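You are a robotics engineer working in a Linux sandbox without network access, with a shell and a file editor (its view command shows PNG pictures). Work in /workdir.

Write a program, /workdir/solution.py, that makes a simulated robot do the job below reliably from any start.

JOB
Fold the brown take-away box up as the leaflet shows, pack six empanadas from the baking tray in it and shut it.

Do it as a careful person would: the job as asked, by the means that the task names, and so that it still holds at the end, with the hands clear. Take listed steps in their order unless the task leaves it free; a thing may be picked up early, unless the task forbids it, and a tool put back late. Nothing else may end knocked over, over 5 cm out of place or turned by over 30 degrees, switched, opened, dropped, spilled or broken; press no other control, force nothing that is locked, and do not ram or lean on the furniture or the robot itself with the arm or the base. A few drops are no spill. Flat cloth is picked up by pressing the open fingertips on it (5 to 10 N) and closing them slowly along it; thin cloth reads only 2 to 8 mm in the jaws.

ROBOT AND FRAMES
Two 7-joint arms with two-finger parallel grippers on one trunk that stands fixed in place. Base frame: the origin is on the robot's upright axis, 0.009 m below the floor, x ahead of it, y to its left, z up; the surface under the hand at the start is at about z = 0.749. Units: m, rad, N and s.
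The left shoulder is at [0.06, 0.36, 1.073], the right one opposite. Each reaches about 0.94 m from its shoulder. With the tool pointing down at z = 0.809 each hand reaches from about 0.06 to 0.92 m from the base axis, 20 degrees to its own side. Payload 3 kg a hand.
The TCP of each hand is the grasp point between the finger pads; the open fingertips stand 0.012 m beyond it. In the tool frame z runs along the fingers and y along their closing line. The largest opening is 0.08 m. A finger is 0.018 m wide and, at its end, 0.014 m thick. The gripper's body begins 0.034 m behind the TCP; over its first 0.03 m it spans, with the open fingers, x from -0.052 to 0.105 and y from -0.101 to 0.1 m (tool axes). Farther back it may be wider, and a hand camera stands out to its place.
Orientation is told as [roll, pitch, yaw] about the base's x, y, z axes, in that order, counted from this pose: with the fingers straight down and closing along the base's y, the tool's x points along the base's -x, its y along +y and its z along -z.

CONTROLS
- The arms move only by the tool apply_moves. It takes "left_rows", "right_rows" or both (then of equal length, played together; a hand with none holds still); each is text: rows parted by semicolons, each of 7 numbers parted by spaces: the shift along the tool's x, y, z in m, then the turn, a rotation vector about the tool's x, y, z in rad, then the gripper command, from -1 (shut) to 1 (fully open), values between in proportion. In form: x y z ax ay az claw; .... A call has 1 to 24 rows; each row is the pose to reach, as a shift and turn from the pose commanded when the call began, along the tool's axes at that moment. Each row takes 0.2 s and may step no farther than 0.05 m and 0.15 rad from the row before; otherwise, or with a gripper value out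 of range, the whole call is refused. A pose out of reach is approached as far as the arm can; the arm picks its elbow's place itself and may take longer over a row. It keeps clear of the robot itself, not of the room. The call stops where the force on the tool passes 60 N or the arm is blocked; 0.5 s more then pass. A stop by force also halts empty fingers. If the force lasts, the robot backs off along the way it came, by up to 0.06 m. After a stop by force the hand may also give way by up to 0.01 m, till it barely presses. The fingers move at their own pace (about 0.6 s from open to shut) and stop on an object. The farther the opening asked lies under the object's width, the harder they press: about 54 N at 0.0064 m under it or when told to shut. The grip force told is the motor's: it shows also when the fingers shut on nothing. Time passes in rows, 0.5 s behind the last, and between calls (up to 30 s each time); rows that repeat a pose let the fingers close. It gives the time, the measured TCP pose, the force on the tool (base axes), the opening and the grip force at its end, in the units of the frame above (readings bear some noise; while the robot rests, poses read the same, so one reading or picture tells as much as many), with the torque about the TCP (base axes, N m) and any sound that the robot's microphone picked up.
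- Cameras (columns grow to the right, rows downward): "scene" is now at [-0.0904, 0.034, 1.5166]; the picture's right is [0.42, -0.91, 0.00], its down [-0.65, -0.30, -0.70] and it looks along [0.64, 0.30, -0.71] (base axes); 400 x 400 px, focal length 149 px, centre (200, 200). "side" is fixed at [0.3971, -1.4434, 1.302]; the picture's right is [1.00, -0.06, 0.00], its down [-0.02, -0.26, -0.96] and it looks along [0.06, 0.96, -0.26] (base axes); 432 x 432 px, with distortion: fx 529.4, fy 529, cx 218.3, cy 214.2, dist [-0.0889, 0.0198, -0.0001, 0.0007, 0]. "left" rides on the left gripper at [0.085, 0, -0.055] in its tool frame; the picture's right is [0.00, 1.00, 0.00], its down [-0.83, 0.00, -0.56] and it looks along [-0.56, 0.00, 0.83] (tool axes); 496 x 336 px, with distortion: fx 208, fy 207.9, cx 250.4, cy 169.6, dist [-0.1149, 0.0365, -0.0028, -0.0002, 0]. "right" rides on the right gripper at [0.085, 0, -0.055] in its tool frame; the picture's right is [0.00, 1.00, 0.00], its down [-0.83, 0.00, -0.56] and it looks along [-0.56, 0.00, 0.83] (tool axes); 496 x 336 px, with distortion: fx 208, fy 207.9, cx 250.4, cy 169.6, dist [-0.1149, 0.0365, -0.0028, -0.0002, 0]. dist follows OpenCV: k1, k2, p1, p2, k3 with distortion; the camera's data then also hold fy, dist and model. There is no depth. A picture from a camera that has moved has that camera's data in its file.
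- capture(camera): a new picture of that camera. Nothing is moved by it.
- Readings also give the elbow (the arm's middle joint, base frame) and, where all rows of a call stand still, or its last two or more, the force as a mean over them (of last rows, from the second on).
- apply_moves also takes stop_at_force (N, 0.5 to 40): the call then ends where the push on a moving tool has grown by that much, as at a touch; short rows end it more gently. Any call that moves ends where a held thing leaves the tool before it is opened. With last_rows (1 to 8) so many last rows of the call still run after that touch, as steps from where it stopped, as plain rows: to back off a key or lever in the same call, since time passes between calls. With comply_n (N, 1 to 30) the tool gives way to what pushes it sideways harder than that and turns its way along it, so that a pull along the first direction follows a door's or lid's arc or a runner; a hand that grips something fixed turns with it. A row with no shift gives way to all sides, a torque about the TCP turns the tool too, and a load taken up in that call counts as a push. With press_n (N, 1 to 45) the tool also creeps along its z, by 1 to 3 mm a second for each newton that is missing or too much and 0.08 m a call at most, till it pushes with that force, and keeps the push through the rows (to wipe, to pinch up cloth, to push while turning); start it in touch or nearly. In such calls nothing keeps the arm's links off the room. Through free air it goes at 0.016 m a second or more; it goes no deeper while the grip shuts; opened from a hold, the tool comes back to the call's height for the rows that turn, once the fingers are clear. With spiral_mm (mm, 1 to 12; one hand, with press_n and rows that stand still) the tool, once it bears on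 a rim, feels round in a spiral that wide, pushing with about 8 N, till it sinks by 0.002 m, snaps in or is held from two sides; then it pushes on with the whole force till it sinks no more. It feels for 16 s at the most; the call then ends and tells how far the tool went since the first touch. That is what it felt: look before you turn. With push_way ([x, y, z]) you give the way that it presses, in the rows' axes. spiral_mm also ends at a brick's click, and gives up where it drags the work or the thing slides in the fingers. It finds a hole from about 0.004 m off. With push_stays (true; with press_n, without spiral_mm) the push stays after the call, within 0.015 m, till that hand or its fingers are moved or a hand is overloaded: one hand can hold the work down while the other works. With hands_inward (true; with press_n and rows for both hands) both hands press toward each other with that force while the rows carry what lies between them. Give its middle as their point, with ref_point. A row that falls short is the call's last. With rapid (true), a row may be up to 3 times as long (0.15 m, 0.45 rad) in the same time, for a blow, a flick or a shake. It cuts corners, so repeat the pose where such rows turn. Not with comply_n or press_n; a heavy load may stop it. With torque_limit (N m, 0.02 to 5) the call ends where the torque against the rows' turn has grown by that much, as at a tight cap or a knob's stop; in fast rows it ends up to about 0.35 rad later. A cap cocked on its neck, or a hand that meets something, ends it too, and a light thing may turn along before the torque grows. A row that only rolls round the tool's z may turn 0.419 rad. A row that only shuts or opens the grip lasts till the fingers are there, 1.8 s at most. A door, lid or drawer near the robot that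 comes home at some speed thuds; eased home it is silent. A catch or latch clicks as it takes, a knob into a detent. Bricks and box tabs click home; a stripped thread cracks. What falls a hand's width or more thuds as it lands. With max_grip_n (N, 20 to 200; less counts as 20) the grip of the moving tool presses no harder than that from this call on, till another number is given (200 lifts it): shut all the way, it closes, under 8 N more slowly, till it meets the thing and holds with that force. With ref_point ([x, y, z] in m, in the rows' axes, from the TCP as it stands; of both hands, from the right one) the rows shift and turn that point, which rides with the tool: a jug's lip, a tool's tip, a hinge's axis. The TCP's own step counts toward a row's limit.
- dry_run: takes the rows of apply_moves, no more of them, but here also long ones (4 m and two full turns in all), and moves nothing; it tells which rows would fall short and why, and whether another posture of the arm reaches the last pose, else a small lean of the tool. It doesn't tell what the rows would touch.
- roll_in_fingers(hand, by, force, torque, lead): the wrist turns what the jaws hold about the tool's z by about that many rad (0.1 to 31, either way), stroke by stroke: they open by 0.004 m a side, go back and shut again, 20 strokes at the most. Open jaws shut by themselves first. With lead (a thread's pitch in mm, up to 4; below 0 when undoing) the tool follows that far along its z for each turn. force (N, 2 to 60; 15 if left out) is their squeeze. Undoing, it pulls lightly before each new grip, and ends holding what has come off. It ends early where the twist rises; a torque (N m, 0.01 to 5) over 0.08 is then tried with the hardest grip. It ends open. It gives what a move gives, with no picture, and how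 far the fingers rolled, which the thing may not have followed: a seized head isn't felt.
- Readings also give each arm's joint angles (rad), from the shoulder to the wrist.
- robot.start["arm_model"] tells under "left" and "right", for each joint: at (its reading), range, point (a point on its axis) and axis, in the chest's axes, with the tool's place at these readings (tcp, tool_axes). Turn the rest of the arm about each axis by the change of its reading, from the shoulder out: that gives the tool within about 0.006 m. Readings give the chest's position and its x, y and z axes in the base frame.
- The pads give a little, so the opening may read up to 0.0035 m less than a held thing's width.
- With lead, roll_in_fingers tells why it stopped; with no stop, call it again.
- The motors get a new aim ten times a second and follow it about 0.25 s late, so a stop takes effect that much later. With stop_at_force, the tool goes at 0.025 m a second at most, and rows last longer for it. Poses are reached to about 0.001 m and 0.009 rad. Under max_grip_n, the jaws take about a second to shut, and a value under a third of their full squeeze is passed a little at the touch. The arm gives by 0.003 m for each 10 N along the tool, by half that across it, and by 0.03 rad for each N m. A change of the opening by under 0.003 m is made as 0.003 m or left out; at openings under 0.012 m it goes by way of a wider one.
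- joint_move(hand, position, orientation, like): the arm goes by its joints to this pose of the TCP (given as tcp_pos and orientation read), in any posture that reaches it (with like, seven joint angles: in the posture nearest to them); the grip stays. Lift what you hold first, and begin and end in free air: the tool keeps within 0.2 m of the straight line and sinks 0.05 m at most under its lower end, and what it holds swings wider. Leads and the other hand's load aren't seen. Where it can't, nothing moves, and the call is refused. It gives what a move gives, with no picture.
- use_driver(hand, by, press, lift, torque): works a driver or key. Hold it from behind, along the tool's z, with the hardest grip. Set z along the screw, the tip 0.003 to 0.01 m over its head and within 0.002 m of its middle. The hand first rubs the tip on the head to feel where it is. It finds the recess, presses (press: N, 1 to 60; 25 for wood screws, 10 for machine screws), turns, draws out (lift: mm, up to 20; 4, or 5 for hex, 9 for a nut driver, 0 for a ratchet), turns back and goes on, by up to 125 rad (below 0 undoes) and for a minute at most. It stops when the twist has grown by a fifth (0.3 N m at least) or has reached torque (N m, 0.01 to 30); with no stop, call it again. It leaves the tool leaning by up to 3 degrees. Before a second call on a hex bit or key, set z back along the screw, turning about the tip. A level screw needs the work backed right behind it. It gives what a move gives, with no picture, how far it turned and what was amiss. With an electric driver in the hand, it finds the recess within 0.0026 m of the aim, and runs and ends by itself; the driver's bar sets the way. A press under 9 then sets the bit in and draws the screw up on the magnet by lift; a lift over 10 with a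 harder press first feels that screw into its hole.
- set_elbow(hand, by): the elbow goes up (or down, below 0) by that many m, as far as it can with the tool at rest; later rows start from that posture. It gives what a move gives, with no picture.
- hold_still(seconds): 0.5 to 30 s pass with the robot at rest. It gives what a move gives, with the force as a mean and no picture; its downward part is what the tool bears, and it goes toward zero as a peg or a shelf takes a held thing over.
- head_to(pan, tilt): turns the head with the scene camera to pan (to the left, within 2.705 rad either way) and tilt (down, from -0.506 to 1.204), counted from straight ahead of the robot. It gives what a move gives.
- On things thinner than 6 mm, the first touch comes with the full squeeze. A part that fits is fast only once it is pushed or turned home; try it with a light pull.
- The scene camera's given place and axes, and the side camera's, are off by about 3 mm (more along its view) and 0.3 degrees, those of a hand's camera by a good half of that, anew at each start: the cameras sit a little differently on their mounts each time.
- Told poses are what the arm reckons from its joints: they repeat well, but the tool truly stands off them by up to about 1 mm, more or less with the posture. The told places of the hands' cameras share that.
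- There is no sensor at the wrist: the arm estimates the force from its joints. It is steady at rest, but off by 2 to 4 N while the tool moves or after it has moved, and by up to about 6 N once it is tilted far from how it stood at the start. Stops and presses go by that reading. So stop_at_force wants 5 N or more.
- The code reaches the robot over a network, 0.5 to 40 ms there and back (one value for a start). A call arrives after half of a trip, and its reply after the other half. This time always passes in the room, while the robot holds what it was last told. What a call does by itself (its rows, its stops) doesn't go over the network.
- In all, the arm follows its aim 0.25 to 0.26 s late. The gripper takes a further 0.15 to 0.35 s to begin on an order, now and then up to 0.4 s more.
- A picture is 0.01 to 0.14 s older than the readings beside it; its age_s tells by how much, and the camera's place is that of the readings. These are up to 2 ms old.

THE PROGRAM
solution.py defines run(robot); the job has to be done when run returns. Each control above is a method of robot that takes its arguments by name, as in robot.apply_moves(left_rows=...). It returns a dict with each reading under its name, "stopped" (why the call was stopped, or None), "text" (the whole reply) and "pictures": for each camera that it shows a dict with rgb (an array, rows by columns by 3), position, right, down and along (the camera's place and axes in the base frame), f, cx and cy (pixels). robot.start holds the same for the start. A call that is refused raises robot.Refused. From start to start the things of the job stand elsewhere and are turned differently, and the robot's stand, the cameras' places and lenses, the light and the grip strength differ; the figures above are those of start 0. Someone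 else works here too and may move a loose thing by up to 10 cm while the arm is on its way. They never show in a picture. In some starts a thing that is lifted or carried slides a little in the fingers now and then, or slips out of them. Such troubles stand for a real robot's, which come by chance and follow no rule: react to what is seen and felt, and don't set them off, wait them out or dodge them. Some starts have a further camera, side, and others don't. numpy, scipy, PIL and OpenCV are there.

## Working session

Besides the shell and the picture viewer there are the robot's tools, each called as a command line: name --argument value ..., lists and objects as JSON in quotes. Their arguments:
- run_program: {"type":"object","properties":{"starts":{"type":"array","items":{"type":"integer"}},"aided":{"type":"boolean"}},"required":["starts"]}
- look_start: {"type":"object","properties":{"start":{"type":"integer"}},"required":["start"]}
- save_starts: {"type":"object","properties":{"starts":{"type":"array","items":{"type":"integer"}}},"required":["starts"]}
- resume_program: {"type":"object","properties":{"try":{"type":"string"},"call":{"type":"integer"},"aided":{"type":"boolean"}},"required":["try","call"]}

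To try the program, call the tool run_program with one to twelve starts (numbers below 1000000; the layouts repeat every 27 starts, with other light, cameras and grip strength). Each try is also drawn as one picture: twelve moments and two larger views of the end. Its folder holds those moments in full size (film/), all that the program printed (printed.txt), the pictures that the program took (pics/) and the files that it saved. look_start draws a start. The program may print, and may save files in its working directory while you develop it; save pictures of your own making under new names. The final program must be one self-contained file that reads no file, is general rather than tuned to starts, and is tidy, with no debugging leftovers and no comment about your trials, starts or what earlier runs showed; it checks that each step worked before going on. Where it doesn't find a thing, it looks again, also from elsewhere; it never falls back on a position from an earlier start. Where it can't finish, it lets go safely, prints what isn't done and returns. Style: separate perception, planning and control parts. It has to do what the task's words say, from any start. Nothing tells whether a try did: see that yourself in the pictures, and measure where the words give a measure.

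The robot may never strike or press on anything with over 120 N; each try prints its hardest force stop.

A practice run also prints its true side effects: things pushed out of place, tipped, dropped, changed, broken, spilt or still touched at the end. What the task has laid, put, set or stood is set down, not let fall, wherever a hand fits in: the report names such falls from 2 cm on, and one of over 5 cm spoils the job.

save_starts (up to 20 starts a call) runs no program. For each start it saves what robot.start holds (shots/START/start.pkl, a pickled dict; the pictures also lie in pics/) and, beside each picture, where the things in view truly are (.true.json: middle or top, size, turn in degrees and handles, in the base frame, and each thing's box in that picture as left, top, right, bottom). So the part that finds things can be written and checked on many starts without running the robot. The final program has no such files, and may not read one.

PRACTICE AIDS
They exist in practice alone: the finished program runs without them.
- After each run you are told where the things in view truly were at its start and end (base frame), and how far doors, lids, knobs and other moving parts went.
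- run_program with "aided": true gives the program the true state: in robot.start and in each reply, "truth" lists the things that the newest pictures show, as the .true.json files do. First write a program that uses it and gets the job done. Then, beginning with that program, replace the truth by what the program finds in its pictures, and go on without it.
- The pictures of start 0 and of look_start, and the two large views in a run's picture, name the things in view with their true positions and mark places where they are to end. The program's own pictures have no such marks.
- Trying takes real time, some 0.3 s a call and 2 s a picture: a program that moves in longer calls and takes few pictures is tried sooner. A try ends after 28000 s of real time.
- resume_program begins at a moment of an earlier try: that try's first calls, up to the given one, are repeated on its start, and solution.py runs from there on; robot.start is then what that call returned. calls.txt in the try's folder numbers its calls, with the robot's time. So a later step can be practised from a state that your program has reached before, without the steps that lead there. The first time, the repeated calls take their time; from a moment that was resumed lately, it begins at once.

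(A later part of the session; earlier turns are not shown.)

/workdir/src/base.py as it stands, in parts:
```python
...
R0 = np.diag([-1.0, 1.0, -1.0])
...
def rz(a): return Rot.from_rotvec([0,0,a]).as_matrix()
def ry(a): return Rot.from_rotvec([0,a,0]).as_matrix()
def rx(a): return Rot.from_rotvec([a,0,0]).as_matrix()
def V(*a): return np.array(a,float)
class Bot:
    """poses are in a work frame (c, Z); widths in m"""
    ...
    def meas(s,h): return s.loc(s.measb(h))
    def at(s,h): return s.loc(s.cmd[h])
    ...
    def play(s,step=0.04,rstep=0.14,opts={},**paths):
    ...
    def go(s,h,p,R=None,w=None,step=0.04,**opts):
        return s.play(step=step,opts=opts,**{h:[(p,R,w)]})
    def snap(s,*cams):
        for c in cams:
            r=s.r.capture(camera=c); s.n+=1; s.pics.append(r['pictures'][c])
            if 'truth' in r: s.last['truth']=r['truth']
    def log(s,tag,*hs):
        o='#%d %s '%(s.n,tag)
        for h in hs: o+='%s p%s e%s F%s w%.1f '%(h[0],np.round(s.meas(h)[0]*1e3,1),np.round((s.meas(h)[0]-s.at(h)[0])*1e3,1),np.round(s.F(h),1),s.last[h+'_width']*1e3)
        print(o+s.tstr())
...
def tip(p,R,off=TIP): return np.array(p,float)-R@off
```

run_program --starts '[13]' --aided true

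```text
start 13: the program ran to its end; ended at 29 s after 34 calls; force stops 0; side effects: order box is still touched; picture: runs/006_start13/film.png
truly, at the start (base frame, m): brown take-away box middle [0.554, -0.045, 0.75], turned -169.0 degrees; empanada middle [0.682, 0.27, 0.764], turned 123.0 degrees; brown take-away box inside top [0.554, -0.047, 0.751], turned -169.0 degrees; empanada middle [0.628, 0.495, 0.764], turned 129.0 degrees; empanada middle [0.558, 0.446, 0.764], turned 122.0 degrees; empanada middle [0.752, 0.319, 0.764], turned 128.0 degrees; empanada middle [0.62, 0.358, 0.764], turned 127.0 degrees; empanada middle [0.69, 0.407, 0.764], turned 120.0 degrees; brown take-away box front wall middle [0.529, 0.084, 0.75], turned to -0.0 degrees (shut 90.0, open 0.0); brown take-away box right side middle [0.424, -0.07, 0.75], turned to 0.0 degrees (shut 90.0, open 0.0); brown take-away box right front ear middle [0.399, 0.06, 0.75], turned to -0.0 degrees (shut 90.0, open 0.0); brown take-away box wall top middle [0.524, 0.113, 0.75], turned to -0.0 degrees (shut 90.0, open 0.0); brown take-away box inner wall middle [0.518, 0.141, 0.75], turned to -0.0 degrees (shut 90.0, open 0.0); brown take-away box left side middle [0.684, -0.021, 0.75], turned to 0.0 degrees (shut 90.0, open 0.0); brown take-away box back wall middle [0.578, -0.175, 0.75], turned to -0.0 degrees (shut 90.0, open 0.0); brown take-away box left front ear middle [0.659, 0.109, 0.75], turned to -0.0 degrees (shut 90.0, open 0.0)
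truly, at the end (base frame, m): brown take-away box middle [0.556, -0.046, 0.75], turned -169.0 degrees; empanada middle [0.682, 0.27, 0.764], turned 123.0 degrees; brown take-away box inside top [0.556, -0.048, 0.751], turned -169.0 degrees; empanada middle [0.628, 0.495, 0.764], turned 129.0 degrees; empanada middle [0.558, 0.446, 0.764], turned 122.0 degrees; empanada middle [0.752, 0.319, 0.764], turned 128.0 degrees; empanada middle [0.62, 0.358, 0.764], turned 127.0 degrees; empanada middle [0.69, 0.407, 0.764], turned 120.0 degrees; brown take-away box front wall middle [0.53, 0.083, 0.75], turned to 0.0 degrees (shut 90.0, open 0.0); brown take-away box right side middle [0.426, -0.072, 0.75], turned to 1.1 degrees (shut 90.0, open 0.0); brown take-away box wall top middle [0.525, 0.112, 0.75], turned to -0.0 degrees (shut 90.0, open 0.0); brown take-away box right back ear middle [0.452, -0.201, 0.75], turned to 0.0 degrees (shut 90.0, open 0.0); brown take-away box inner wall middle [0.519, 0.14, 0.75], turned to -0.0 degrees (shut 90.0, open 0.0); brown take-away box left side middle [0.686, -0.021, 0.75], turned to 0.0 degrees (shut 90.0, open 0.0); brown take-away box left front ear middle [0.66, 0.109, 0.75], turned to 0.0 degrees (shut 90.0, open 0.0); brown take-away box right front ear middle [0.401, 0.057, 0.75], turned to 0.0 degrees (shut 90.0, open 0.0)
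truly, parts that move: brown take-away box front wall turns from 90 (shut) to 0 (open) degrees: -0 at the start, -0 to -0 on the way, 0 at the end; brown take-away box right side turns from 90 (shut) to 0 (open) degrees: 0 at the start, 0 to 3.6 on the way, 1.1 at the end; brown take-away box right front ear turns from 90 (shut) to 0 (open) degrees: -0 at the start, -0 to -0 on the way, 0 at the end; brown take-away box wall top turns from 90 (shut) to 0 (open) degrees: -0 at the start, -0 to -0 on the way, -0 at the end; brown take-away box inner wall turns from 90 (shut) to 0 (open) degrees: -0 at the start, -0 to -0 on the way, -0 at the end; brown take-away box left side turns from 90 (shut) to 0 (open) degrees: 0 at the start, 0 to 0 on the way, 0 at the end; brown take-away box back wall turns from 90 (shut) to 0 (open) degrees: -0 at the start, -0 to -0 on the way, -0 at the end; brown take-away box left front ear turns from 90 (shut) to 0 (open) degrees: -0 at the start, -0 to -0 on the way, 0 at the end
   #2 stopped in row 11 (left hand): touch's line, as far along as the tool got
#2 touch l p[20.4 64.3 18.9] e[0. 0. 0.] F[1.8 1.  0.8] w0.0 box[0 0 1] y-169 t0
#3 press l p[20.  64.5 18.4] e[-0.4  0.2  2.5] F[ 1.2 -0.3  5.2] w0.0 
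#4 press l p[20.5 64.2 18. ] e[ 0.1 -0.1  5.1] F[ 0.7  1.8 11.2] w0.0 
#5 press l p[20.5 64.2 17.1] e[ 0.1 -0.1  7.2] F[-0.9  4.  17.4] w0.0 
#6 table r p[-181.   -59.9   16.4] e[-1.   0.1  0.4] F[ 0.6 -0.6 -0.2] w0.0 
#7 table r p[-179.9  -60.2   14.5] e[ 0.1 -0.2  0.5] F[ 0.8 -0.1  0.2] w0.0 
#8 table r p[-180.8  -60.    13.4] e[-0.8  0.   0.4] F[ 1.8 -0.2 -0.1] w0.0 
#9 table r p[-181.   -60.    12.7] e[-1.  -0.   0.7] F[ 2.3 -0.2 -0.4] w0.0 
#10 table r p[-180.4  -60.2   12. ] e[-0.4 -0.2  1. ] F[ 2.  -1.   1.7] w0.0 
#11 table r p[-180.4  -60.2   12. ] e[-0.4 -0.2  2. ] F[ 1.7 -1.8  5.3] w0.0 
#12 up r p[-180.8  -60.2   12.1] e[-0.8 -0.2 -0.2] F[ 2.  -0.7 -0.4] w0.0 
#13 in r p[-170.1  -59.6   12.7] e[-0.1  0.4  0.4] F[-0.6 -0.7 -1.1] w0.0 
#14 in r p[-169.4  -59.7   12.9] e[-0.4  0.3  0.6] F[-0.7 -0.8 -1.2] w0.0 
#15 in r p[-168.5  -59.7   13. ] e[-0.5  0.3  0.7] F[-0.6 -0.8 -1.2] w0.0 
#16 in r p[-167.6  -60.2   13.3] e[-0.6 -0.2  1. ] F[-0.1 -0.4 -1.4] w0.0 
#17 in r p[-167.3  -60.1   12.3] e[-1.3 -0.1  0. ] F[-1.9 -0.4 -0.3] w0.0 
#18 in r p[-166.6  -60.4   12.4] e[-1.6 -0.4  0.1] F[-4.  -1.2 -0.2] w0.0 box[ 1 -1  1] y-169 t0
#19 in r p[-166.2  -60.7   12.4] e[-2.2 -0.7  0.1] F[-4.5 -1.   0. ] w0.0 
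#20 in r p[-165.5  -61.1   12.7] e[-2.5 -1.1  0.4] F[-5.3 -1.4  0.6] w0.0 box[ 2 -1  1] y-169 t0
#22 arc1 r p[-165.5  -61.1   13. ] e[-2.5 -1.1 -0.1] F[-4.4 -2.6 -0.9] w0.0 
#23 arc2 r p[-165.3  -61.1   13. ] e[-2.3 -1.1 -1. ] F[-4.5 -2.6 -1.3] w0.0 
#24 arc3 r p[-165.4  -61.4   13.8] e[-2.4 -1.4 -1. ] F[-4.3 -2.7 -1.3] w0.0 RS=2
#25 arc5 r p[-165.3  -61.3   15.6] e[-2.4 -1.3 -0.9] F[-3.5 -2.7 -2.5] w0.0 RS=4
#26 arc10 r p[-162.5  -60.    20.4] e[-0.2  0.  -0.2] F[ 0.4  0.2 -2.2] w0.0 RS=1
#27 arc20 r p[-160.7  -60.4   28.7] e[-0.6 -0.4 -0. ] F[ 0.3  0.7 -1.9] w0.0 
#28 arc30 r p[-157.   -60.1   36.5] e[-0.4 -0.1  0.2] F[ 0.  -0.5 -2.7] w0.0 
#29 arc45 r p[-149.7  -60.3   46.7] e[-0.7 -0.3  0.5] F[-0.6 -1.2 -2.4] w0.0 
#30 arc60 r p[-140.   -59.8   53.9] e[-1.   0.2  0. ] F[-0.1 -0.8 -1.8] w0.0 
#33 back r p[-189.6  -59.9   53.9] e[-0.6  0.1  0. ] F[ 1.   0.5 -1.2] w0.0 l p[21.9 63.6 17.3] e[ 1.5 -0.7  7.4] F[ 1.5  1.8 16.1] w0.0
```

```bash
cd /workdir; cat src/base.py > solution.py; cat >> solution.py <<'E'
def run(robot):
    b=Bot(robot)
    b.c=V(0.554,-0.0455,0.7487); b.Z=rz(10.7*D)
    RL=rx(25*D)@R0
    RL=rz(-25*D)@rx(-25*D)@R0
    H=V(0.0,0.07,0.0025)
    E=V(-0.009,0,0.012); y=-0.07
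    Rw=ry(12*D)@R0
    b.play(left=[(tip(H+[0,0,0.15],RL),RL,0),(tip(H+[0,0,0.012],RL),RL,0)],right=[(V(-0.17,-0.09,0.15),Rw,0),(tip(V(-0.165,y,0.01),Rw,E),Rw,0)])
    b.go('left',tip(H-[0,0,0.004],RL),step=0.002); b.log('hold','left')
    b.go('right',tip(V(-0.165,y,-0.002),Rw,E),step=0.002); b.log('table','right')
    z=(b.meas('right')[0]+b.meas('right')[1]@E)[2]; print('z',z)
    b.go('right',tip(V(-0.163,y,z-0.0003),Rw,E),step=0.002); b.log('table','right')
    for x in (-0.158,-0.154,-0.150):
        b.go('right',tip(V(x,y,z-0.0003),Rw,E),step=0.002); b.log('in','right')
    r=0.044
    for a in (2,4,7,10,15,20,25):
        Ra=ry((12+a*0.5)*D)@R0
        b.go('right',tip(V(-0.106-r*np.cos(a*D),y,z+r*np.sin(a*D)),Ra,E),Ra,step=0.002); b.log('arc%d'%a,'right')
    b.snap('right','side')
    b.go('right',b.at('right')[0]+[-0.03,0,0],Rw,step=0.004); b.log('back','right','left')
    b.snap('right')
    b.go('right',V(-0.18,y,0.02),R0); 
    for x,z in ((-0.155,0.02),(-0.145,0.025),(-0.135,0.03),(-0.125,0.035),(-0.115,0.04),(-0.105,0.04),(-0.095,0.04)):
        b.go('right',V(x,y,z),step=0.005); b.log('push','right')
        b.go('right',V(-0.175,y,0.02),step=0.01); b.log('rel')
    b.snap('right','side')
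    robot.hold_still(seconds=20); b.snap('right'); b.log('later')
E
```

```text
(no output)
```

run_program --starts '[13]' --aided true

```text
start 13: the program ran to its end; ended at 73 s after 37 calls; force stops 0; side effects: order box is still touched; picture: runs/007_start13/film.png
truly, at the start (base frame, m): brown take-away box middle [0.554, -0.045, 0.75], turned -169.0 degrees; empanada middle [0.682, 0.27, 0.764], turned 123.0 degrees; brown take-away box inside top [0.554, -0.047, 0.751], turned -169.0 degrees; empanada middle [0.628, 0.495, 0.764], turned 129.0 degrees; empanada middle [0.558, 0.446, 0.764], turned 122.0 degrees; empanada middle [0.752, 0.319, 0.764], turned 128.0 degrees; empanada middle [0.62, 0.358, 0.764], turned 127.0 degrees; empanada middle [0.69, 0.407, 0.764], turned 120.0 degrees; brown take-away box front wall middle [0.529, 0.084, 0.75], turned to -0.0 degrees (shut 90.0, open 0.0); brown take-away box right side middle [0.424, -0.07, 0.75], turned to 0.0 degrees (shut 90.0, open 0.0); brown take-away box right front ear middle [0.399, 0.06, 0.75], turned to -0.0 degrees (shut 90.0, open 0.0); brown take-away box wall top middle [0.524, 0.113, 0.75], turned to -0.0 degrees (shut 90.0, open 0.0); brown take-away box inner wall middle [0.518, 0.141, 0.75], turned to -0.0 degrees (shut 90.0, open 0.0); brown take-away box left side middle [0.684, -0.021, 0.75], turned to 0.0 degrees (shut 90.0, open 0.0); brown take-away box back wall middle [0.578, -0.175, 0.75], turned to -0.0 degrees (shut 90.0, open 0.0); brown take-away box left front ear middle [0.659, 0.109, 0.75], turned to -0.0 degrees (shut 90.0, open 0.0)
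truly, at the end (base frame, m): brown take-away box middle [0.559, -0.044, 0.75], turned -168.0 degrees; empanada middle [0.682, 0.27, 0.764], turned 123.0 degrees; brown take-away box inside top [0.559, -0.045, 0.751], turned -168.0 degrees; empanada middle [0.628, 0.495, 0.764], turned 129.0 degrees; empanada middle [0.558, 0.446, 0.764], turned 122.0 degrees; empanada middle [0.752, 0.319, 0.764], turned 128.0 degrees; empanada middle [0.62, 0.358, 0.764], turned 127.0 degrees; empanada middle [0.69, 0.407, 0.764], turned 120.0 degrees; brown take-away box front wall middle [0.532, 0.085, 0.75], turned to 0.0 degrees (shut 90.0, open 0.0); brown take-away box right back ear middle [0.457, -0.2, 0.75], turned to 0.0 degrees (shut 90.0, open 0.0); brown take-away box right side middle [0.429, -0.071, 0.75], turned to 1.0 degrees (shut 90.0, open 0.0); brown take-away box wall top middle [0.526, 0.114, 0.75], turned to -0.0 degrees (shut 90.0, open 0.0); brown take-away box inner wall middle [0.52, 0.142, 0.75], turned to -0.0 degrees (shut 90.0, open 0.0); brown take-away box left front ear middle [0.662, 0.112, 0.75], turned to 0.0 degrees (shut 90.0, open 0.0); brown take-away box right front ear middle [0.402, 0.058, 0.75], turned to 0.0 degrees (shut 90.0, open 0.0); brown take-away box left side middle [0.689, -0.017, 0.75], turned to 0.0 degrees (shut 90.0, open 0.0)
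truly, parts that move: brown take-away box front wall turns from 90 (shut) to 0 (open) degrees: -0 at the start, -0 to -0 on the way, 0 at the end; brown take-away box right side turns from 90 (shut) to 0 (open) degrees: 0 at the start, 0 to 3.1 on the way, 1 at the end; brown take-away box right front ear turns from 90 (shut) to 0 (open) degrees: -0 at the start, -0 to -0 on the way, 0 at the end; brown take-away box wall top turns from 90 (shut) to 0 (open) degrees: -0 at the start, -0 to -0 on the way, -0 at the end; brown take-away box inner wall turns from 90 (shut) to 0 (open) degrees: -0 at the start, -0 to -0 on the way, -0 at the end; brown take-away box left side turns from 90 (shut) to 0 (open) degrees: 0 at the start, 0 to 0 on the way, 0 at the end; brown take-away box back wall turns from 90 (shut) to 0 (open) degrees: -0 at the start, -0 to -0 on the way, 0 at the end; brown take-away box left front ear turns from 90 (shut) to 0 (open) degrees: -0 at the start, -0 to -0 on the way, 0 at the end
#2 hold l p[ 2.3 74.4 16.9] e[ 0.2 -0.2  7.5] F[-3.4  2.9 20.3] w0.0 box[0 0 1] y-169 t0
#3 table r p[-171.2  -70.1   13.6] e[ 0.1 -0.1  2. ] F[ 0.1 -1.3  6.2] w0.0 
z 1.1866017406159113e-07
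#4 table r p[-169.5  -70.4   13.7] e[-0.2 -0.4  0.4] F[ 1.  -0.8 -0.3] w0.0 
#5 in r p[-165.   -70.2   14. ] e[-0.7 -0.2  0.7] F[-0.3 -0.1 -0.1] w0.0 
#6 in r p[-162.3  -70.8   13.7] e[-2.  -0.8  0.4] F[-6.3 -1.9  2.9] w0.0 box[2 0 1] y-169 t0
#7 in r p[-159.   -71.5   13.6] e[-2.7 -1.5  0.3] F[-8.7 -4.1  3.9] w0.0 box[5 1 1] y-168 t0
#8 arc2 r p[-158.5  -71.6   14. ] e[-2.4 -1.6 -1.3] F[-6.4 -3.1 -1.7] w0.0 
#9 arc4 r p[-157.6  -71.7   16.3] e[-1.8 -1.7 -0.6] F[-4.6 -3.1 -3.2] w0.0 RS=2
#10 arc7 r p[-157.1  -70.7   18.8] e[-1.9 -0.7 -0.5] F[-3.6 -2.7 -3.5] w0.0 RS=3
#11 arc10 r p[-154.2  -70.1   22. ] e[ 0.2 -0.1  0.3] F[-0.3  0.1 -2.7] w0.0 RS=1
#12 arc15 r p[-152.5  -70.4   25.8] e[ 0.5 -0.4  0.1] F[-0.  -0.1 -3.2] w0.0 
#13 arc20 r p[-151.6  -70.3   30.1] e[-0.4 -0.3  0.6] F[ 0.8 -0.6 -3.6] w0.0 
#14 arc25 r p[-149.1  -69.8   33.6] e[0.  0.2 0.4] F[ 1.8 -0.2 -3.5] w0.0 
#17 back r p[-179.1  -70.2   33.6] e[-0.1 -0.2  0.4] F[ 1.2 -0.3 -1.2] w0.0 l p[ 6.1 75.2 17.4] e[3.9 0.6 8. ] F[ 3.5  2.8 16.8] w0.0 
#20 push r p[-155.   -69.8   20.3] e[0.  0.2 0.3] F[-1.2  1.3 -1.6] w0.0 
#21 rel 
#22 push r p[-145.   -69.6   24.4] e[-0.   0.4 -0.6] F[-1.1 -0.4 -0.5] w0.0 
#23 rel 
#24 push r p[-135.3  -69.6   30. ] e[-0.3  0.4 -0. ] F[-0.7  0.4 -1.5] w0.0 
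#25 rel 
#26 push r p[-125.3  -70.6   35.3] e[-0.3 -0.6  0.3] F[-0.3 -0.7 -1.5] w0.0 
#27 rel 
#28 push r p[-115.   -70.4   40.2] e[ 0.  -0.4  0.2] F[-1.1 -1.  -0.7] w0.0 
#29 rel 
#30 push r p[-105.3  -70.4   40.1] e[-0.3 -0.4  0.1] F[ 0.5  0.7 -2.2] w0.0 
#31 rel 
#32 push r p[-95.3 -70.2  39.7] e[-0.3 -0.2 -0.3] F[ 0.5  0.6 -0.2] w0.0 
#33 rel 
#36 later
```

```bash
cd /workdir; cat src/base.py > solution.py; cat >> solution.py <<'E'
def run(robot):
    b=Bot(robot)
    b.c=V(0.554,-0.0455,0.7487); b.Z=rz(10.7*D)
    RL=rz(-25*D)@rx(-25*D)@R0
    H=V(0.0,0.04,0.0025)
    E=V(-0.009,0,0.012); y=-0.06
    Rw=ry(5*D)@R0
    b.play(left=[(tip(H+[0,0,0.15],RL),RL,0),(tip(H+[0,0,0.012],RL),RL,0)],right=[(V(-0.17,-0.09,0.15),Rw,0),(tip(V(-0.165,y,0.01),Rw,E),Rw,0)])
    b.go('left',tip(H-[0,0,0.008],RL),step=0.002); b.log('hold','left')
    z=0
    b.go('right',tip(V(-0.163,y,z-0.0005),Rw,E),step=0.002); b.log('table','right')
    L=b.at('left')[0]
    for x,d in ((-0.158,0),(-0.152,0.004),(-0.146,0.008)):
        b.play(step=0.003,right=[(tip(V(x,y,z-0.0005),Rw,E),)],left=[(L-[d,0,0],)]); b.log('in','right','left')
    r=0.040
    for a in (4,8,12,18,25,35):
        Ra=ry((5+a*0.3)*D)@R0
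        b.go('right',tip(V(-0.106-r*np.cos(a*D),y,z+0.05*np.sin(a*D)),Ra,E),Ra,step=0.002); b.log('arc%d'%a,'right')
    b.snap('right','side')
    b.play(step=0.004,right=[(b.at('right')[0]+[-0.03,0,0],Rw)],left=[(L,)]); b.log('back','right','left')
    b.snap('right')
    b.go('right',V(-0.18,y,0.014),R0); 
    for x,z in ((-0.155,0.016),(-0.145,0.025),(-0.135,0.03),(-0.125,0.035),(-0.115,0.04),(-0.105,0.04),(-0.095,0.04)):
        b.go('right',V(x,y,z),step=0.005); b.log('push','right')
        b.go('right',V(-0.175,y,0.016),step=0.01); b.log('rel')
    b.snap('right','side')
    robot.hold_still(seconds=20); b.snap('right'); b.log('later')
E
```

```text
(no output)
```

run_program --starts '[13]' --aided true

```text
start 13: the program ran to its end; ended at 73 s after 35 calls; force stops 0; side effects: order box is still touched; picture: runs/008_start13/film.png
truly, at the start (base frame, m): brown take-away box middle [0.554, -0.045, 0.75], turned -169.0 degrees; empanada middle [0.682, 0.27, 0.764], turned 123.0 degrees; brown take-away box inside top [0.554, -0.047, 0.751], turned -169.0 degrees; empanada middle [0.628, 0.495, 0.764], turned 129.0 degrees; empanada middle [0.558, 0.446, 0.764], turned 122.0 degrees; empanada middle [0.752, 0.319, 0.764], turned 128.0 degrees; empanada middle [0.62, 0.358, 0.764], turned 127.0 degrees; empanada middle [0.69, 0.407, 0.764], turned 120.0 degrees; brown take-away box front wall middle [0.529, 0.084, 0.75], turned to -0.0 degrees (shut 90.0, open 0.0); brown take-away box right side middle [0.424, -0.07, 0.75], turned to 0.0 degrees (shut 90.0, open 0.0); brown take-away box right front ear middle [0.399, 0.06, 0.75], turned to -0.0 degrees (shut 90.0, open 0.0); brown take-away box wall top middle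 [0.524, 0.113, 0.75], turned to -0.0 degrees (shut 90.0, open 0.0); brown take-away box inner wall middle [0.518, 0.141, 0.75], turned to -0.0 degrees (shut 90.0, open 0.0); brown take-away box left side middle [0.684, -0.021, 0.75], turned to 0.0 degrees (shut 90.0, open 0.0); brown take-away box back wall middle [0.578, -0.175, 0.75], turned to -0.0 degrees (shut 90.0, open 0.0); brown take-away box left front ear middle [0.659, 0.109, 0.75], turned to -0.0 degrees (shut 90.0, open 0.0)
truly, at the end (base frame, m): brown take-away box middle [0.561, -0.043, 0.75], turned -167.0 degrees; empanada middle [0.682, 0.27, 0.764], turned 123.0 degrees; brown take-away box inside top [0.561, -0.045, 0.751], turned -167.0 degrees; empanada middle [0.628, 0.495, 0.764], turned 129.0 degrees; empanada middle [0.558, 0.446, 0.764], turned 122.0 degrees; empanada middle [0.752, 0.319, 0.764], turned 128.0 degrees; empanada middle [0.62, 0.358, 0.764], turned 127.0 degrees; empanada middle [0.69, 0.407, 0.764], turned 120.0 degrees; brown take-away box right side middle [0.432, -0.074, 0.752], turned to 4.4 degrees (shut 90.0, open 0.0); brown take-away box front wall middle [0.53, 0.085, 0.75], turned to 0.0 degrees (shut 90.0, open 0.0); brown take-away box right back ear middle [0.463, -0.202, 0.752], turned to 0.0 degrees (shut 90.0, open 0.0); brown take-away box wall top middle [0.524, 0.113, 0.75], turned to -0.0 degrees (shut 90.0, open 0.0); brown take-away box left side middle [0.69, -0.013, 0.75], turned to 0.0 degrees (shut 90.0, open 0.0); brown take-away box inner wall middle [0.517, 0.141, 0.75], turned to -0.0 degrees (shut 90.0, open 0.0); brown take-away box left front ear middle [0.659, 0.116, 0.75], turned to 0.0 degrees (shut 90.0, open 0.0); brown take-away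 box right front ear middle [0.402, 0.054, 0.752], turned to 0.0 degrees (shut 90.0, open 0.0)
truly, parts that move: brown take-away box front wall turns from 90 (shut) to 0 (open) degrees: -0 at the start, -0 to -0 on the way, 0 at the end; brown take-away box right side turns from 90 (shut) to 0 (open) degrees: 0 at the start, 0 to 20.6 on the way, 4.4 at the end; brown take-away box right front ear turns from 90 (shut) to 0 (open) degrees: -0 at the start, -0 to 0.1 on the way, 0 at the end; brown take-away box wall top turns from 90 (shut) to 0 (open) degrees: -0 at the start, -0 to -0 on the way, -0 at the end; brown take-away box inner wall turns from 90 (shut) to 0 (open) degrees: -0 at the start, -0 to -0 on the way, -0 at the end; brown take-away box left side turns from 90 (shut) to 0 (open) degrees: 0 at the start, 0 to 0 on the way, 0 at the end; brown take-away box back wall turns from 90 (shut) to 0 (open) degrees: -0 at the start, -0 to -0 on the way, 0 at the end; brown take-away box left front ear turns from 90 (shut) to 0 (open) degrees: -0 at the start, -0 to -0 on the way, 0 at the end
#2 hold l p[ 2.5 44.2 16.5] e[ 0.4 -0.4 11.1] F[-4.   2.8 24.5] w0.0 box[ 1 -1  1] y-169 t0
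#3 table r p[-171.   -60.2   13. ] e[-0.1 -0.2  0.8] F[ 1.1 -0.5  0.2] w0.0 
#4 in r p[-166.3  -60.    12.7] e[-0.4  0.   0.5] F[-0.8 -0.6  2.2] w0.0 l p[ 2.5 44.1 16.5] e[ 0.4 -0.5 11.1] F[-4.   2.5 24.5] w0.0 
#5 in r p[-165.4  -60.2   12.7] e[-5.4 -0.2  0.5] F[-13.4  -0.6   6.9] w0.0 l p[ 2.5 44.1 16.6] e[ 4.4 -0.5 11.2] F[ 3.9  1.4 23.1] w0.0 
#6 in r p[-162.3  -61.2   13. ] e[-8.4 -1.2  0.8] F[-23.8  -3.    9.8] w0.0 l p[ 2.8 45.9 16.6] e[ 8.6  1.3 11.2] F[12.7  2.1 21. ] w0.0 box[2 1 1] y-168 t0
#7 arc4 r p[-159.8  -62.3   13.2] e[-6.3 -2.3 -3.2] F[-14.1  -5.6  -1.9] w0.0 box[4 2 1] y-167 t0
#8 arc8 r p[-159.   -62.5   17.9] e[-6.  -2.5 -2.1] F[-15.2  -6.   -2.8] w0.0 box[5 3 1] y-167 t0 RS=5
#9 arc12 r p[-158.2  -62.6   20.8] e[-5.9 -2.6 -2.8] F[-12.9  -5.1  -2.9] w0.0 RS=8
#10 arc18 r p[-156.7  -62.5   25.9] e[-6.  -2.5 -3. ] F[-14.8  -7.4  -2.7] w0.0 RS=13
#11 arc25 r p[-154.   -62.6   32.4] e[-5.6 -2.6 -2.4] F[-14.2  -5.9  -1.8] w0.0 RS=21
#12 arc35 r p[-144.6  -60.3   42.6] e[-0.4 -0.3 -0. ] F[ 1.2 -0.6 -2.9] w0.0 box[2 1 1] y-167 t0 RS=4
#15 back r p[-174.8  -60.1   42.7] e[-0.6 -0.1  0.1] F[ 2.1 -0.2  0.4] w0.0 l p[ 1.6 45.9 16.7] e[-0.6  1.3 11.3] F[-7.6  7.4 29.1] w0.0 
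#18 push r p[-157.6  -61.6   14.5] e[-2.6 -1.6 -1.5] F[-9.8 -1.5 -0.2] w0.0 box[7 1 1] y-167 t0 RS=4
#19 rel RS=4
#20 push r p[-144.7  -60.    24.3] e[ 0.3  0.  -0.7] F[-0.8 -0.8 -0.7] w0.0 
#21 rel 
#22 push r p[-134.3  -60.4   29.9] e[ 0.7 -0.4 -0.1] F[-0.8  0.5 -1.5] w0.0 
#23 rel 
#24 push r p[-124.3  -60.6   35. ] e[ 0.7 -0.6 -0. ] F[-0.4 -0.1 -1.5] w0.0 
#25 rel 
#26 push r p[-114.7  -59.7   39.3] e[ 0.3  0.3 -0.7] F[-1.1 -1.4 -1.4] w0.0 
#27 rel 
#28 push r p[-104.1  -60.1   39.4] e[ 0.9 -0.1 -0.6] F[ 0.5 -0.1 -1.6] w0.0 
#29 rel 
#30 push r p[-94.2 -59.7  39.9] e[ 0.8  0.3 -0.1] F[-0.6  0.7 -0.4] w0.0 
#31 rel 
#34 later
```

```bash
cd /workdir; cat src/base.py > solution.py; cat >> solution.py <<'E'
def run(robot):
    b=Bot(robot)
    b.c=V(0.554,-0.0455,0.7487); b.Z=rz(10.7*D)
    RL=rz(-25*D)@rx(-25*D)@R0
    H=V(0.02,0.0,0.0025)
    E=V(-0.009,0,0.012); y=-0.05
    Rw=ry(5*D)@R0
    b.play(left=[(tip(H+[0,0.05,0.15],RL),RL,0),(tip(H+[0,0.05,0.012],RL),RL,0)],right=[(V(-0.17,-0.09,0.15),Rw,0),(tip(V(-0.165,y,0.01),Rw,E),Rw,0)])
    b.go('left',tip(H+[0,0.05,-0.008],RL),step=0.002); b.log('hold','left')
    z=0
    b.go('right',tip(V(-0.163,y,z-0.0005),Rw,E),step=0.002); b.log('table','right')
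    L=b.at('left')[0]
    b.play(step=0.003,right=[(tip(V(-0.149,y,z-0.0005),Rw,E),)],left=[(L-[0.007,0,0],)]); b.log('in','right','left')
    r=0.043
    P=[]
    for a in (4,8,12,18,24,30):
        Ra=ry((5+a*0.7)*D)@R0
        P.append((tip(V(-0.106-r*np.cos(a*D),y,z+0.05*np.sin(a*D)),Ra,E),Ra))
    b.play(right=P); b.log('arc','right')
    b.play(step=0.01,right=[(b.at('right')[0]+[-0.03,0,0],),(V(-0.18,y,0.03),R0),(V(-0.18,y,0.013),R0)],left=[(L,)]*3); b.log('back','right','left')
    P=[]
    for a in (10,20,30,40,50,60,70):
        b.go('right',V(-0.106-0.009-0.047*np.cos(a*D),y,0.013+0.04*(np.sin(a*D)-np.sin(10*D))),step=0.006); b.log('arc%d'%a,'right')
    b.go('right',V(-0.165,y,0.04),step=0.01); b.log('rel')
    for x,z in ((-0.118,0.04),(-0.110,0.04),(-0.105,0.04),(-0.10,0.04),(-0.095,0.04),(-0.09,0.04)):
        b.go('right',V(x,y,z),step=0.005); b.log('push','right')
        b.go('right',V(-0.155,y,0.04),step=0.01); b.log('rel')
    b.snap('right','side')
    robot.hold_still(seconds=20); b.snap('right'); b.log('later')
    b.go('left',V(0.02,0.15,0.15))
    # one-handed, near wing
    y=-0.27; u=V(-1,0,0); Rb=rz(-90*D)@R0   # tool y = +x
    def pose(phi,w,ua,press):
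        R=ry(phi)@Rb
        return (V(ua,y,0.0025-press)-R@V(0,w/2+0.007,0.012),R,w)
    b.go('right',V(-0.15,-0.1,0.12))
    b.play(right=[pose(-1.5*D,0.07,-0.075,-0.05),pose(-1.5*D,0.07,-0.075,-0.008)]); b.snap('right'); b.log('over','right')
    b.play(step=0.002,right=[pose(-1.5*D,0.07,-0.075,0.010)]); b.log('press','right')
    p,R,w=pose(-1.5*D,0.07,-0.075,0.010)
    b.play(right=[(p,R,0.056)]*3); b.log('close','right'); b.snap('right')
    for a,w in ((3,0.056),(8,0.052),(15,0.052),(22,0.048),(30,0.044)):
        b.play(right=[pose(a*D,w,-0.081,0.010)],rstep=0.06); b.log('tilt%d'%a,'right')
    b.snap('right','side')
    b.play(right=[(None,None,0.08)]); b.log('open','right')
E
```

```text
(no output)
```

run_program --starts '[13]' --aided true

```text
start 13: the program ran to its end; ended at 86 s after 45 calls; force stops 0; side effects: order box lid is still touched; picture: runs/009_start13/film.png
truly, at the start (base frame, m): brown take-away box middle [0.554, -0.045, 0.75], turned -169.0 degrees; empanada middle [0.682, 0.27, 0.764], turned 123.0 degrees; brown take-away box inside top [0.554, -0.047, 0.751], turned -169.0 degrees; empanada middle [0.628, 0.495, 0.764], turned 129.0 degrees; empanada middle [0.558, 0.446, 0.764], turned 122.0 degrees; empanada middle [0.752, 0.319, 0.764], turned 128.0 degrees; empanada middle [0.62, 0.358, 0.764], turned 127.0 degrees; empanada middle [0.69, 0.407, 0.764], turned 120.0 degrees; brown take-away box front wall middle [0.529, 0.084, 0.75], turned to -0.0 degrees (shut 90.0, open 0.0); brown take-away box right side middle [0.424, -0.07, 0.75], turned to 0.0 degrees (shut 90.0, open 0.0); brown take-away box right front ear middle [0.399, 0.06, 0.75], turned to -0.0 degrees (shut 90.0, open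 0.0); brown take-away box wall top middle [0.524, 0.113, 0.75], turned to -0.0 degrees (shut 90.0, open 0.0); brown take-away box inner wall middle [0.518, 0.141, 0.75], turned to -0.0 degrees (shut 90.0, open 0.0); brown take-away box left side middle [0.684, -0.021, 0.75], turned to 0.0 degrees (shut 90.0, open 0.0); brown take-away box back wall middle [0.578, -0.175, 0.75], turned to -0.0 degrees (shut 90.0, open 0.0); brown take-away box left front ear middle [0.659, 0.109, 0.75], turned to -0.0 degrees (shut 90.0, open 0.0)
truly, at the end (base frame, m): brown take-away box middle [0.571, -0.037, 0.75], turned -166.0 degrees; empanada middle [0.682, 0.27, 0.764], turned 123.0 degrees; brown take-away box inside top [0.571, -0.038, 0.751], turned -166.0 degrees; empanada middle [0.628, 0.495, 0.764], turned 129.0 degrees; empanada middle [0.558, 0.446, 0.764], turned 122.0 degrees; empanada middle [0.752, 0.319, 0.764], turned 128.0 degrees; empanada middle [0.62, 0.358, 0.764], turned 127.0 degrees; empanada middle [0.69, 0.407, 0.764], turned 120.0 degrees; brown take-away box right lid wing middle [0.517, -0.323, 0.75], turned to 0.2 degrees (shut 90.0, open 0.0); brown take-away box lid middle [0.635, -0.288, 0.75], turned to 0.0 degrees (shut 90.0, open 0.0); brown take-away box right back ear middle [0.477, -0.197, 0.758], turned to 0.0 degrees (shut 90.0, open 0.0); brown take-away box front wall middle [0.538, 0.091, 0.75], turned to 0.0 degrees (shut 90.0, open 0.0); brown take-away box wall top middle [0.531, 0.119, 0.75], turned to 0.0 degrees (shut 90.0, open 0.0); brown take-away box inner wall middle [0.524, 0.147, 0.75], turned to 0.0 degrees (shut 90.0, open 0.0); brown take-away box lid flap middle [0.666, -0.408, 0.75], turned to 0.1 degrees (shut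 90.0, open 0.0); brown take-away box left front ear middle [0.666, 0.124, 0.75], turned to 0.0 degrees (shut 90.0, open 0.0)
truly, parts that move: brown take-away box front wall turns from 90 (shut) to 0 (open) degrees: -0 at the start, -0 to -0 on the way, 0 at the end; brown take-away box right side turns from 90 (shut) to 0 (open) degrees: 0 at the start, 0 to 45.6 on the way, 18.5 at the end; brown take-away box right front ear turns from 90 (shut) to 0 (open) degrees: -0 at the start, -0 to -0 on the way, 0 at the end; brown take-away box wall top turns from 90 (shut) to 0 (open) degrees: -0 at the start, -0 to -0 on the way, 0 at the end; brown take-away box inner wall turns from 90 (shut) to 0 (open) degrees: -0 at the start, -0 to -0 on the way, 0 at the end; brown take-away box left side turns from 90 (shut) to 0 (open) degrees: 0 at the start, 0 to 0 on the way, 0 at the end; brown take-away box back wall turns from 90 (shut) to 0 (open) degrees: -0 at the start, -0 to -0 on the way, -0 at the end; brown take-away box left front ear turns from 90 (shut) to 0 (open) degrees: -0 at the start, -0 to -0 on the way, 0 at the end
 13. ] e[-0.8  0.3  0.8] F[1.5 0.1 0.6] w0.0 
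#4 in r p[-163.5  -50.5   12.9] e[-6.6 -0.5  0.7] F[-17.8  -1.4   9. ] w0.0 l p[23.3 55.3 16.9] e[ 8.1  0.7 11.5] F[10.6  0.  20.9] w0.0 box[2 0 1] y-169 t0
#5 arc r p[-150.5  -52.2   38.6] e[-4.4 -2.2 -1.1] F[-11.9  -4.7  -1.1] w0.0 box[4 1 1] y-168 t0 RS=26
#6 back r p[-180.6  -50.    13.2] e[-0.6 -0.   0.2] F[-0.   1.   0.2] w0.0 l p[24.  55.9 16.6] e[ 1.9  1.3 11.2] F[-3.1  5.9 25.8] w0.0 RS=7
#7 arc10 r p[-162.3  -49.8   12.9] e[-1.   0.2 -0.1] F[-2.8 -0.3 -0.6] w0.0 
#8 arc20 r p[-160.9  -50.2   19.5] e[-1.8 -0.2 -0.2] F[-3.4 -0.4 -3.1] w0.0 RS=14
#9 arc30 r p[-158.2  -51.2   25.5] e[-2.5 -1.2 -0.6] F[-6.  -2.3 -2.7] w0.0 box[5 1 1] y-168 t0 RS=20
#10 arc40 r p[-153.9  -51.3   31.1] e[-2.9 -1.3 -0.7] F[-8.5 -3.1 -2.6] w0.0 box[7 0 1] y-167 t0 RS=26
#11 arc50 r p[-148.6  -51.5   36. ] e[-3.4 -1.5 -0.7] F[-8.6 -2.3 -1.5] w0.0 box[9 0 1] y-167 t0 RS=32
#12 arc60 r p[-143.1  -51.9   41. ] e[-4.6 -1.9  0.3] F[-14.   -5.5   4.2] w0.0 box[11  0  1] y-167 t0 RS=39
#13 arc70 r p[-135.6  -52.    46. ] e[-4.5 -2.   2.4] F[-15.5  -6.5   7.7] w0.0 box[14  1  1] y-166 t0 RS=46
#14 rel box[13  1  1] y-166 t0 RS=18
#15 push r p[-118.   -49.7   40.3] e[0.  0.3 0.3] F[-0.4  0.3 -1.2] w0.0 
#16 rel 
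#17 push r p[-110.3  -49.7   40.3] e[-0.3  0.3  0.3] F[ 0.2  0.2 -1.4] w0.0 
#18 rel 
#19 push r p[-105.5  -50.1   39.9] e[-0.5 -0.1 -0.1] F[-0.7  1.  -0.5] w0.0 box[12  1  1] y-166 t0
#20 rel 
#21 push r p[-100.7  -50.3   40.2] e[-0.7 -0.3  0.2] F[0.1 0.8 0.5] w0.0 
#22 rel 
#23 push r p[-95.4 -49.8  39.7] e[-0.4  0.2 -0.3] F[-0.6 -0.1 -0.5] w0.0 box[12  0  1] y-166 t0
#24 rel 
#25 push r p[-90.1 -49.9  40.3] e[-0.1  0.1  0.3] F[-0.1  2.  -1.1] w0.0 
#26 rel 
#29 later 
#33 over r p[-117.5 -270.5   20.8] e[-0.2 -0.5 -0.6] F[ 0.6 -0.2  0.7] w70.2 box[7 5 1] y-166 t0
#34 press r p[-117.  -270.4   13.4] e[ 0.3 -0.4 10. ] F[-6.8  1.  28.4] w70.2 
#35 close r p[-114.1 -270.4   13.3] e[ 3.2 -0.4  9.9] F[-0.4  0.4 25.4] w55.8 box[4 5 1] y-166 t0
#37 tilt3 r p[-113.4 -270.5   15. ] e[ 1.9 -0.5  8.7] F[-4.8  0.6 22.4] w55.7 
#38 tilt8 r p[-109.8 -270.5   17.5] e[ 2.2 -0.5  8.5] F[-7.1  0.  23.3] w50.9 
#39 tilt15 r p[-107.8 -270.5   21. ] e[ 2.  -0.5  8.4] F[-4.8  0.8 20. ] w50.9 
#40 tilt22 r p[-103.3 -270.4   24.5] e[ 1.9 -0.4  9.3] F[-6.4 -0.2 24.2] w46.4 
#41 tilt30 r p[ -97.9 -270.7   27.6] e[ 2.2 -0.7 10.2] F[-5.3 -0.2 25.6] w41.6 
#44 open r p[ -96.  -271.    35.8] e[ 4.1 -1.  18.4] F[-3.2 -0.6 14.5] w78.7 box[18  5  1] y-166 t0
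```

```bash
cd /workdir; cat >> src/base.py <<'E'
PIV={'right side':(-0.106,0),'left side':(0.106,0),'back wall':(0,-0.1057),'front wall':(0,0.1056)}
PIVF={'lid':(0,-0.158),'lid flap':(0,-0.361),'right lid wing':(-0.1025,-0.2597),'left lid wing':(0.1025,-0.2597)}
def truebox(b,flat=True):
    A=[];B=[]
    for t in b.last['truth']:
        n=t['name'][20:]
        if t['name']=='brown take-away box': A.append((0,0));B.append(t['centre'][:2]); y0=(t['yaw']+180)*D
        P=PIV.get(n) or (flat and PIVF.get(n))
        if P: A.append(P);B.append(t['pivot'][:2])
    A=np.array(A);B=np.array(B); a=A-A.mean(0);c=B-B.mean(0)
    w=0.01
    y=np.arctan2((a[:,0]*c[:,1]-a[:,1]*c[:,0]).sum()+w*np.sin(y0),(a*c).sum()+w*np.cos(y0))
    b.Z=rz(y); b.c=np.r_[B.mean(0)-b.Z[:2,:2]@A.mean(0),b.c[2]]
E
cat src/base.py > solution.py; cat >> solution.py <<'E'
def run(robot):
    b=Bot(robot)
    b.c=V(0.554,-0.0455,0.7487); b.Z=rz(10.7*D)
    RL=rz(-25*D)@rx(-35*D)@R0
    H=V(0.04,0.04,0.0025)
    E=V(-0.009,0,0.012); y=-0.05
    Rw=ry(5*D)@R0
    b.play(left=[(tip(H+[0,0.05,0.15],RL),RL,0),(tip(H+[0,0.0,0.015],RL),RL,0)],right=[(V(-0.17,-0.09,0.15),Rw,0),(tip(V(-0.165,y,0.01),Rw,E),Rw,0)])
    b.go('left',tip(H+[0,0.0,-0.007],RL),step=0.002)
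    z=0
    b.go('right',tip(V(-0.163,y,z-0.0005),Rw,E),step=0.002)
    L=b.at('left')[0]
    b.play(step=0.003,right=[(tip(V(-0.149,y,z-0.0005),Rw,E),)],left=[(L-[0.007,0,0],)])
    r=0.043
    P=[]
    for a in (4,8,12,18,24,30,36,42):
        Ra=ry((5+a*0.7)*D)@R0
        P.append((tip(V(-0.106-r*np.cos(a*D),y,z+0.05*np.sin(a*D)),Ra,E),Ra))
    b.play(right=P); b.log('arc','right')
    Ru=ry(-35*D)@R0
    b.play(step=0.01,right=[(b.at('right')[0]+[-0.03,0,0],),(V(-0.18,y,0.03),Ru),(tip(V(-0.165,y,0.0115),Ru,E),Ru)],left=[(L,)]*3); b.log('back','right','left')
    truebox(b)
    def fp(a,rr):
        a=a*D; return V(-0.106,y,0.00125)+rr*V(-np.cos(a),0,np.sin(a))+0.00125*V(-np.sin(a),0,-np.cos(a))
    b.play(step=0.004,right=[(tip(fp(a,rr),Ru,E),) for a,rr in ((15,0.05),(25,0.047),(40,0.045),(50,0.042),(60,0.04))]); b.log('arc60','right')
    b.go('right',tip(V(-0.165,y,0.02),Ru,E),step=0.01); b.log('rel')
    def push(a,hold=0):
        R=ry(max(-35,a-100)*D)@R0
        path=[(tip(fp(q,0.04),ry(max(-35,q-100)*D)@R0,E),ry(max(-35,q-100)*D)@R0) for q in np.r_[np.arange(25,a,10),a]]
        b.play(right=path,step=0.01); b.log('push%d'%a,'right')
        if hold: robot.hold_still(seconds=hold)
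        b.play(right=path[::-1],step=0.01); b.log('rel')
    push(60); push(60,20); push(90); push(90,20); push(110); push(125); push(125,10)
    b.snap('right','side')
    robot.hold_still(seconds=30); b.snap('right'); b.log('later')
E
```

```text
(no output)
```

run_program --starts '[13]' --aided true

```text
start 13: the program ran to its end; ended at 148 s after 29 calls; force stops 1, the hardest at 60 N; side effects: order box is still touched; picture: runs/010_start13/film.png
truly, at the start (base frame, m): brown take-away box middle [0.554, -0.045, 0.75], turned -169.0 degrees; empanada middle [0.682, 0.27, 0.764], turned 123.0 degrees; brown take-away box inside top [0.554, -0.047, 0.751], turned -169.0 degrees; empanada middle [0.628, 0.495, 0.764], turned 129.0 degrees; empanada middle [0.558, 0.446, 0.764], turned 122.0 degrees; empanada middle [0.752, 0.319, 0.764], turned 128.0 degrees; empanada middle [0.62, 0.358, 0.764], turned 127.0 degrees; empanada middle [0.69, 0.407, 0.764], turned 120.0 degrees; brown take-away box front wall middle [0.529, 0.084, 0.75], turned to -0.0 degrees (shut 90.0, open 0.0); brown take-away box right side middle [0.424, -0.07, 0.75], turned to 0.0 degrees (shut 90.0, open 0.0); brown take-away box right front ear middle [0.399, 0.06, 0.75], turned to -0.0 degrees (shut 90.0, open 0.0); brown take-away box wall top middle [0.524, 0.113, 0.75], turned to -0.0 degrees (shut 90.0, open 0.0); brown take-away box inner wall middle [0.518, 0.141, 0.75], turned to -0.0 degrees (shut 90.0, open 0.0); brown take-away box left side middle [0.684, -0.021, 0.75], turned to 0.0 degrees (shut 90.0, open 0.0); brown take-away box back wall middle [0.578, -0.175, 0.75], turned to -0.0 degrees (shut 90.0, open 0.0); brown take-away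 box left front ear middle [0.659, 0.109, 0.75], turned to -0.0 degrees (shut 90.0, open 0.0)
truly, at the end (base frame, m): brown take-away box middle [0.571, -0.038, 0.75], turned -167.0 degrees; empanada middle [0.682, 0.27, 0.764], turned 123.0 degrees; brown take-away box inside top [0.572, -0.04, 0.751], turned -167.0 degrees; empanada middle [0.628, 0.495, 0.764], turned 129.0 degrees; empanada middle [0.558, 0.446, 0.764], turned 122.0 degrees; empanada middle [0.752, 0.319, 0.764], turned 128.0 degrees; empanada middle [0.62, 0.358, 0.764], turned 127.0 degrees; empanada middle [0.69, 0.407, 0.764], turned 120.0 degrees; brown take-away box right side middle [0.442, -0.067, 0.75], turned to 0.0 degrees (shut 90.0, open 0.0); brown take-away box right back ear middle [0.471, -0.196, 0.75], turned to 0.0 degrees (shut 90.0, open 0.0); brown take-away box front wall middle [0.543, 0.09, 0.75], turned to -0.0 degrees (shut 90.0, open 0.0); brown take-away box left side middle [0.701, -0.009, 0.75], turned to 0.0 degrees (shut 90.0, open 0.0); brown take-away box wall top middle [0.536, 0.119, 0.75], turned to 0.5 degrees (shut 90.0, open 0.0); brown take-away box left front ear middle [0.672, 0.119, 0.75], turned to 0.2 degrees (shut 90.0, open 0.0); brown take-away box inner wall middle [0.53, 0.147, 0.75], turned to -0.0 degrees (shut 90.0, open 0.0); brown take-away box back wall middle [0.6, -0.167, 0.75], turned to -0.0 degrees (shut 90.0, open 0.0)
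truly, parts that move: brown take-away box front wall turns from 90 (shut) to 0 (open) degrees: -0 at the start, -0 to -0 on the way, -0 at the end; brown take-away box right side turns from 90 (shut) to 0 (open) degrees: 0 at the start, 0 to 0 on the way, 0 at the end; brown take-away box right front ear turns from 90 (shut) to 0 (open) degrees: -0 at the start, -0 to -0 on the way, -0 at the end; brown take-away box wall top turns from 90 (shut) to 0 (open) degrees: -0 at the start, -0 to 0.6 on the way, 0.5 at the end; brown take-away box inner wall turns from 90 (shut) to 0 (open) degrees: -0 at the start, -0 to -0 on the way, -0 at the end; brown take-away box left side turns from 90 (shut) to 0 (open) degrees: 0 at the start, 0 to 0 on the way, 0 at the end; brown take-away box back wall turns from 90 (shut) to 0 (open) degrees: -0 at the start, -0.1 to -0 on the way, -0 at the end; brown take-away box left front ear turns from 90 (shut) to 0 (open) degrees: -0 at the start, -0 to 0.3 on the way, 0.2 at the end
   #1 stopped in row 15 (left hand): the force on the tool passed its limit at 60 N (the readings are from after the
#5 arc r p[-139.   -49.9   48.9] e[-0.4  0.1  0.5] F[ 1.6 -0.5 -3.2] w0.0 box[5 1 1] y-168 t0 WT=1
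   #6 the right forearm leant on something, up to 49 N / hardest press of base, trunk or arm so far: 46 N
#6 back r p[-180.4  -49.9   16.1] e[-1.1  0.1 -0.1] F[0.6 0.2 2.6] w0.0 l p[46.5 47.  20. ] e[ 3.6  0.7 14.7] F[-4.1  2.1 29. ] w0.0 box[10  0  1] y-167 t0
   #7 hardest press of base, trunk or arm so far: 46 N
#7 arc60 r p[-141.3  -49.9   40.3] e[-0.   0.1  0.4] F[-1.2  0.6  0.4] w0.0 box[0 0 1] y-167 t0
   #8 hardest press of base, trunk or arm so far: 46 N
#8 rel 
   #9 hardest press of base, trunk or arm so far: 46 N
#9 push60 r p[-141.9  -50.2   40. ] e[-0.6 -0.2  0.1] F[0.1 1.4 0.4] w0.0 
   #10 hardest press of base, trunk or arm so far: 46 N
#10 rel 
   #11 hardest press of base, trunk or arm so far: 46 N
#11 push60 r p[-141.8  -50.3   39.8] e[-0.5 -0.3 -0.1] F[-0.7  1.4  0. ] w0.0 
   #12 hardest press of base, trunk or arm so far: 46 N
#12 rel 
   #13 hardest press of base, trunk or arm so far: 46 N
#13 push90 r p[-118.6  -50.1   52.1] e[-0.4 -0.1  0.6] F[-0.4  0.7 -0.8] w0.0 
   #14 hardest press of base, trunk or arm so far: 46 N
#14 rel 
   #15 hardest press of base, trunk or arm so far: 46 N
#15 push90 r p[-117.9  -50.1   50.8] e[ 0.3 -0.1 -0.7] F[-0.1  0.6  0.3] w0.0 
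   #16 hardest press of base, trunk or arm so far: 46 N
#16 rel 
   #17 hardest press of base, trunk or arm so far: 46 N
#17 push110 r p[-99.8 -50.5  52.4] e[ 0.4 -0.5 -0.2] F[ 0.5 -0.2 -2.3] w0.0 
   #18 hardest press of base, trunk or arm so far: 46 N
#18 rel 
   #19 the right forearm leant on something, up to 57 N / hardest press of base, trunk or arm so far: 56 N
#19 push125 r p[-94.9 -46.9  49.3] e[-7.7  3.1 -0.1] F[ 0.8 -0.6 -1.8] w0.0 box[9 5 1] y-166 t0
   #20 the right forearm leant on something, up to 58 N / hardest press of base, trunk or arm so far: 57 N
#20 rel box[3 1 1] y-168 t0
   #21 the left forearm leant on something, up to 31 N / hardest press of base, trunk or arm so far: 57 N / stopped i
#21 push125 r p[-92.8 -50.2  50.1] e[0. 0. 0.] F[ 0.9 -0.2 -2.8] w0.0 box[8 5 1] y-167 t0
   #22 the left forearm leant on something, up to 7 N / hardest press of base, trunk or arm so far: 57 N
#22 rel box[9 4 1] y-167 t0
#25 later
```

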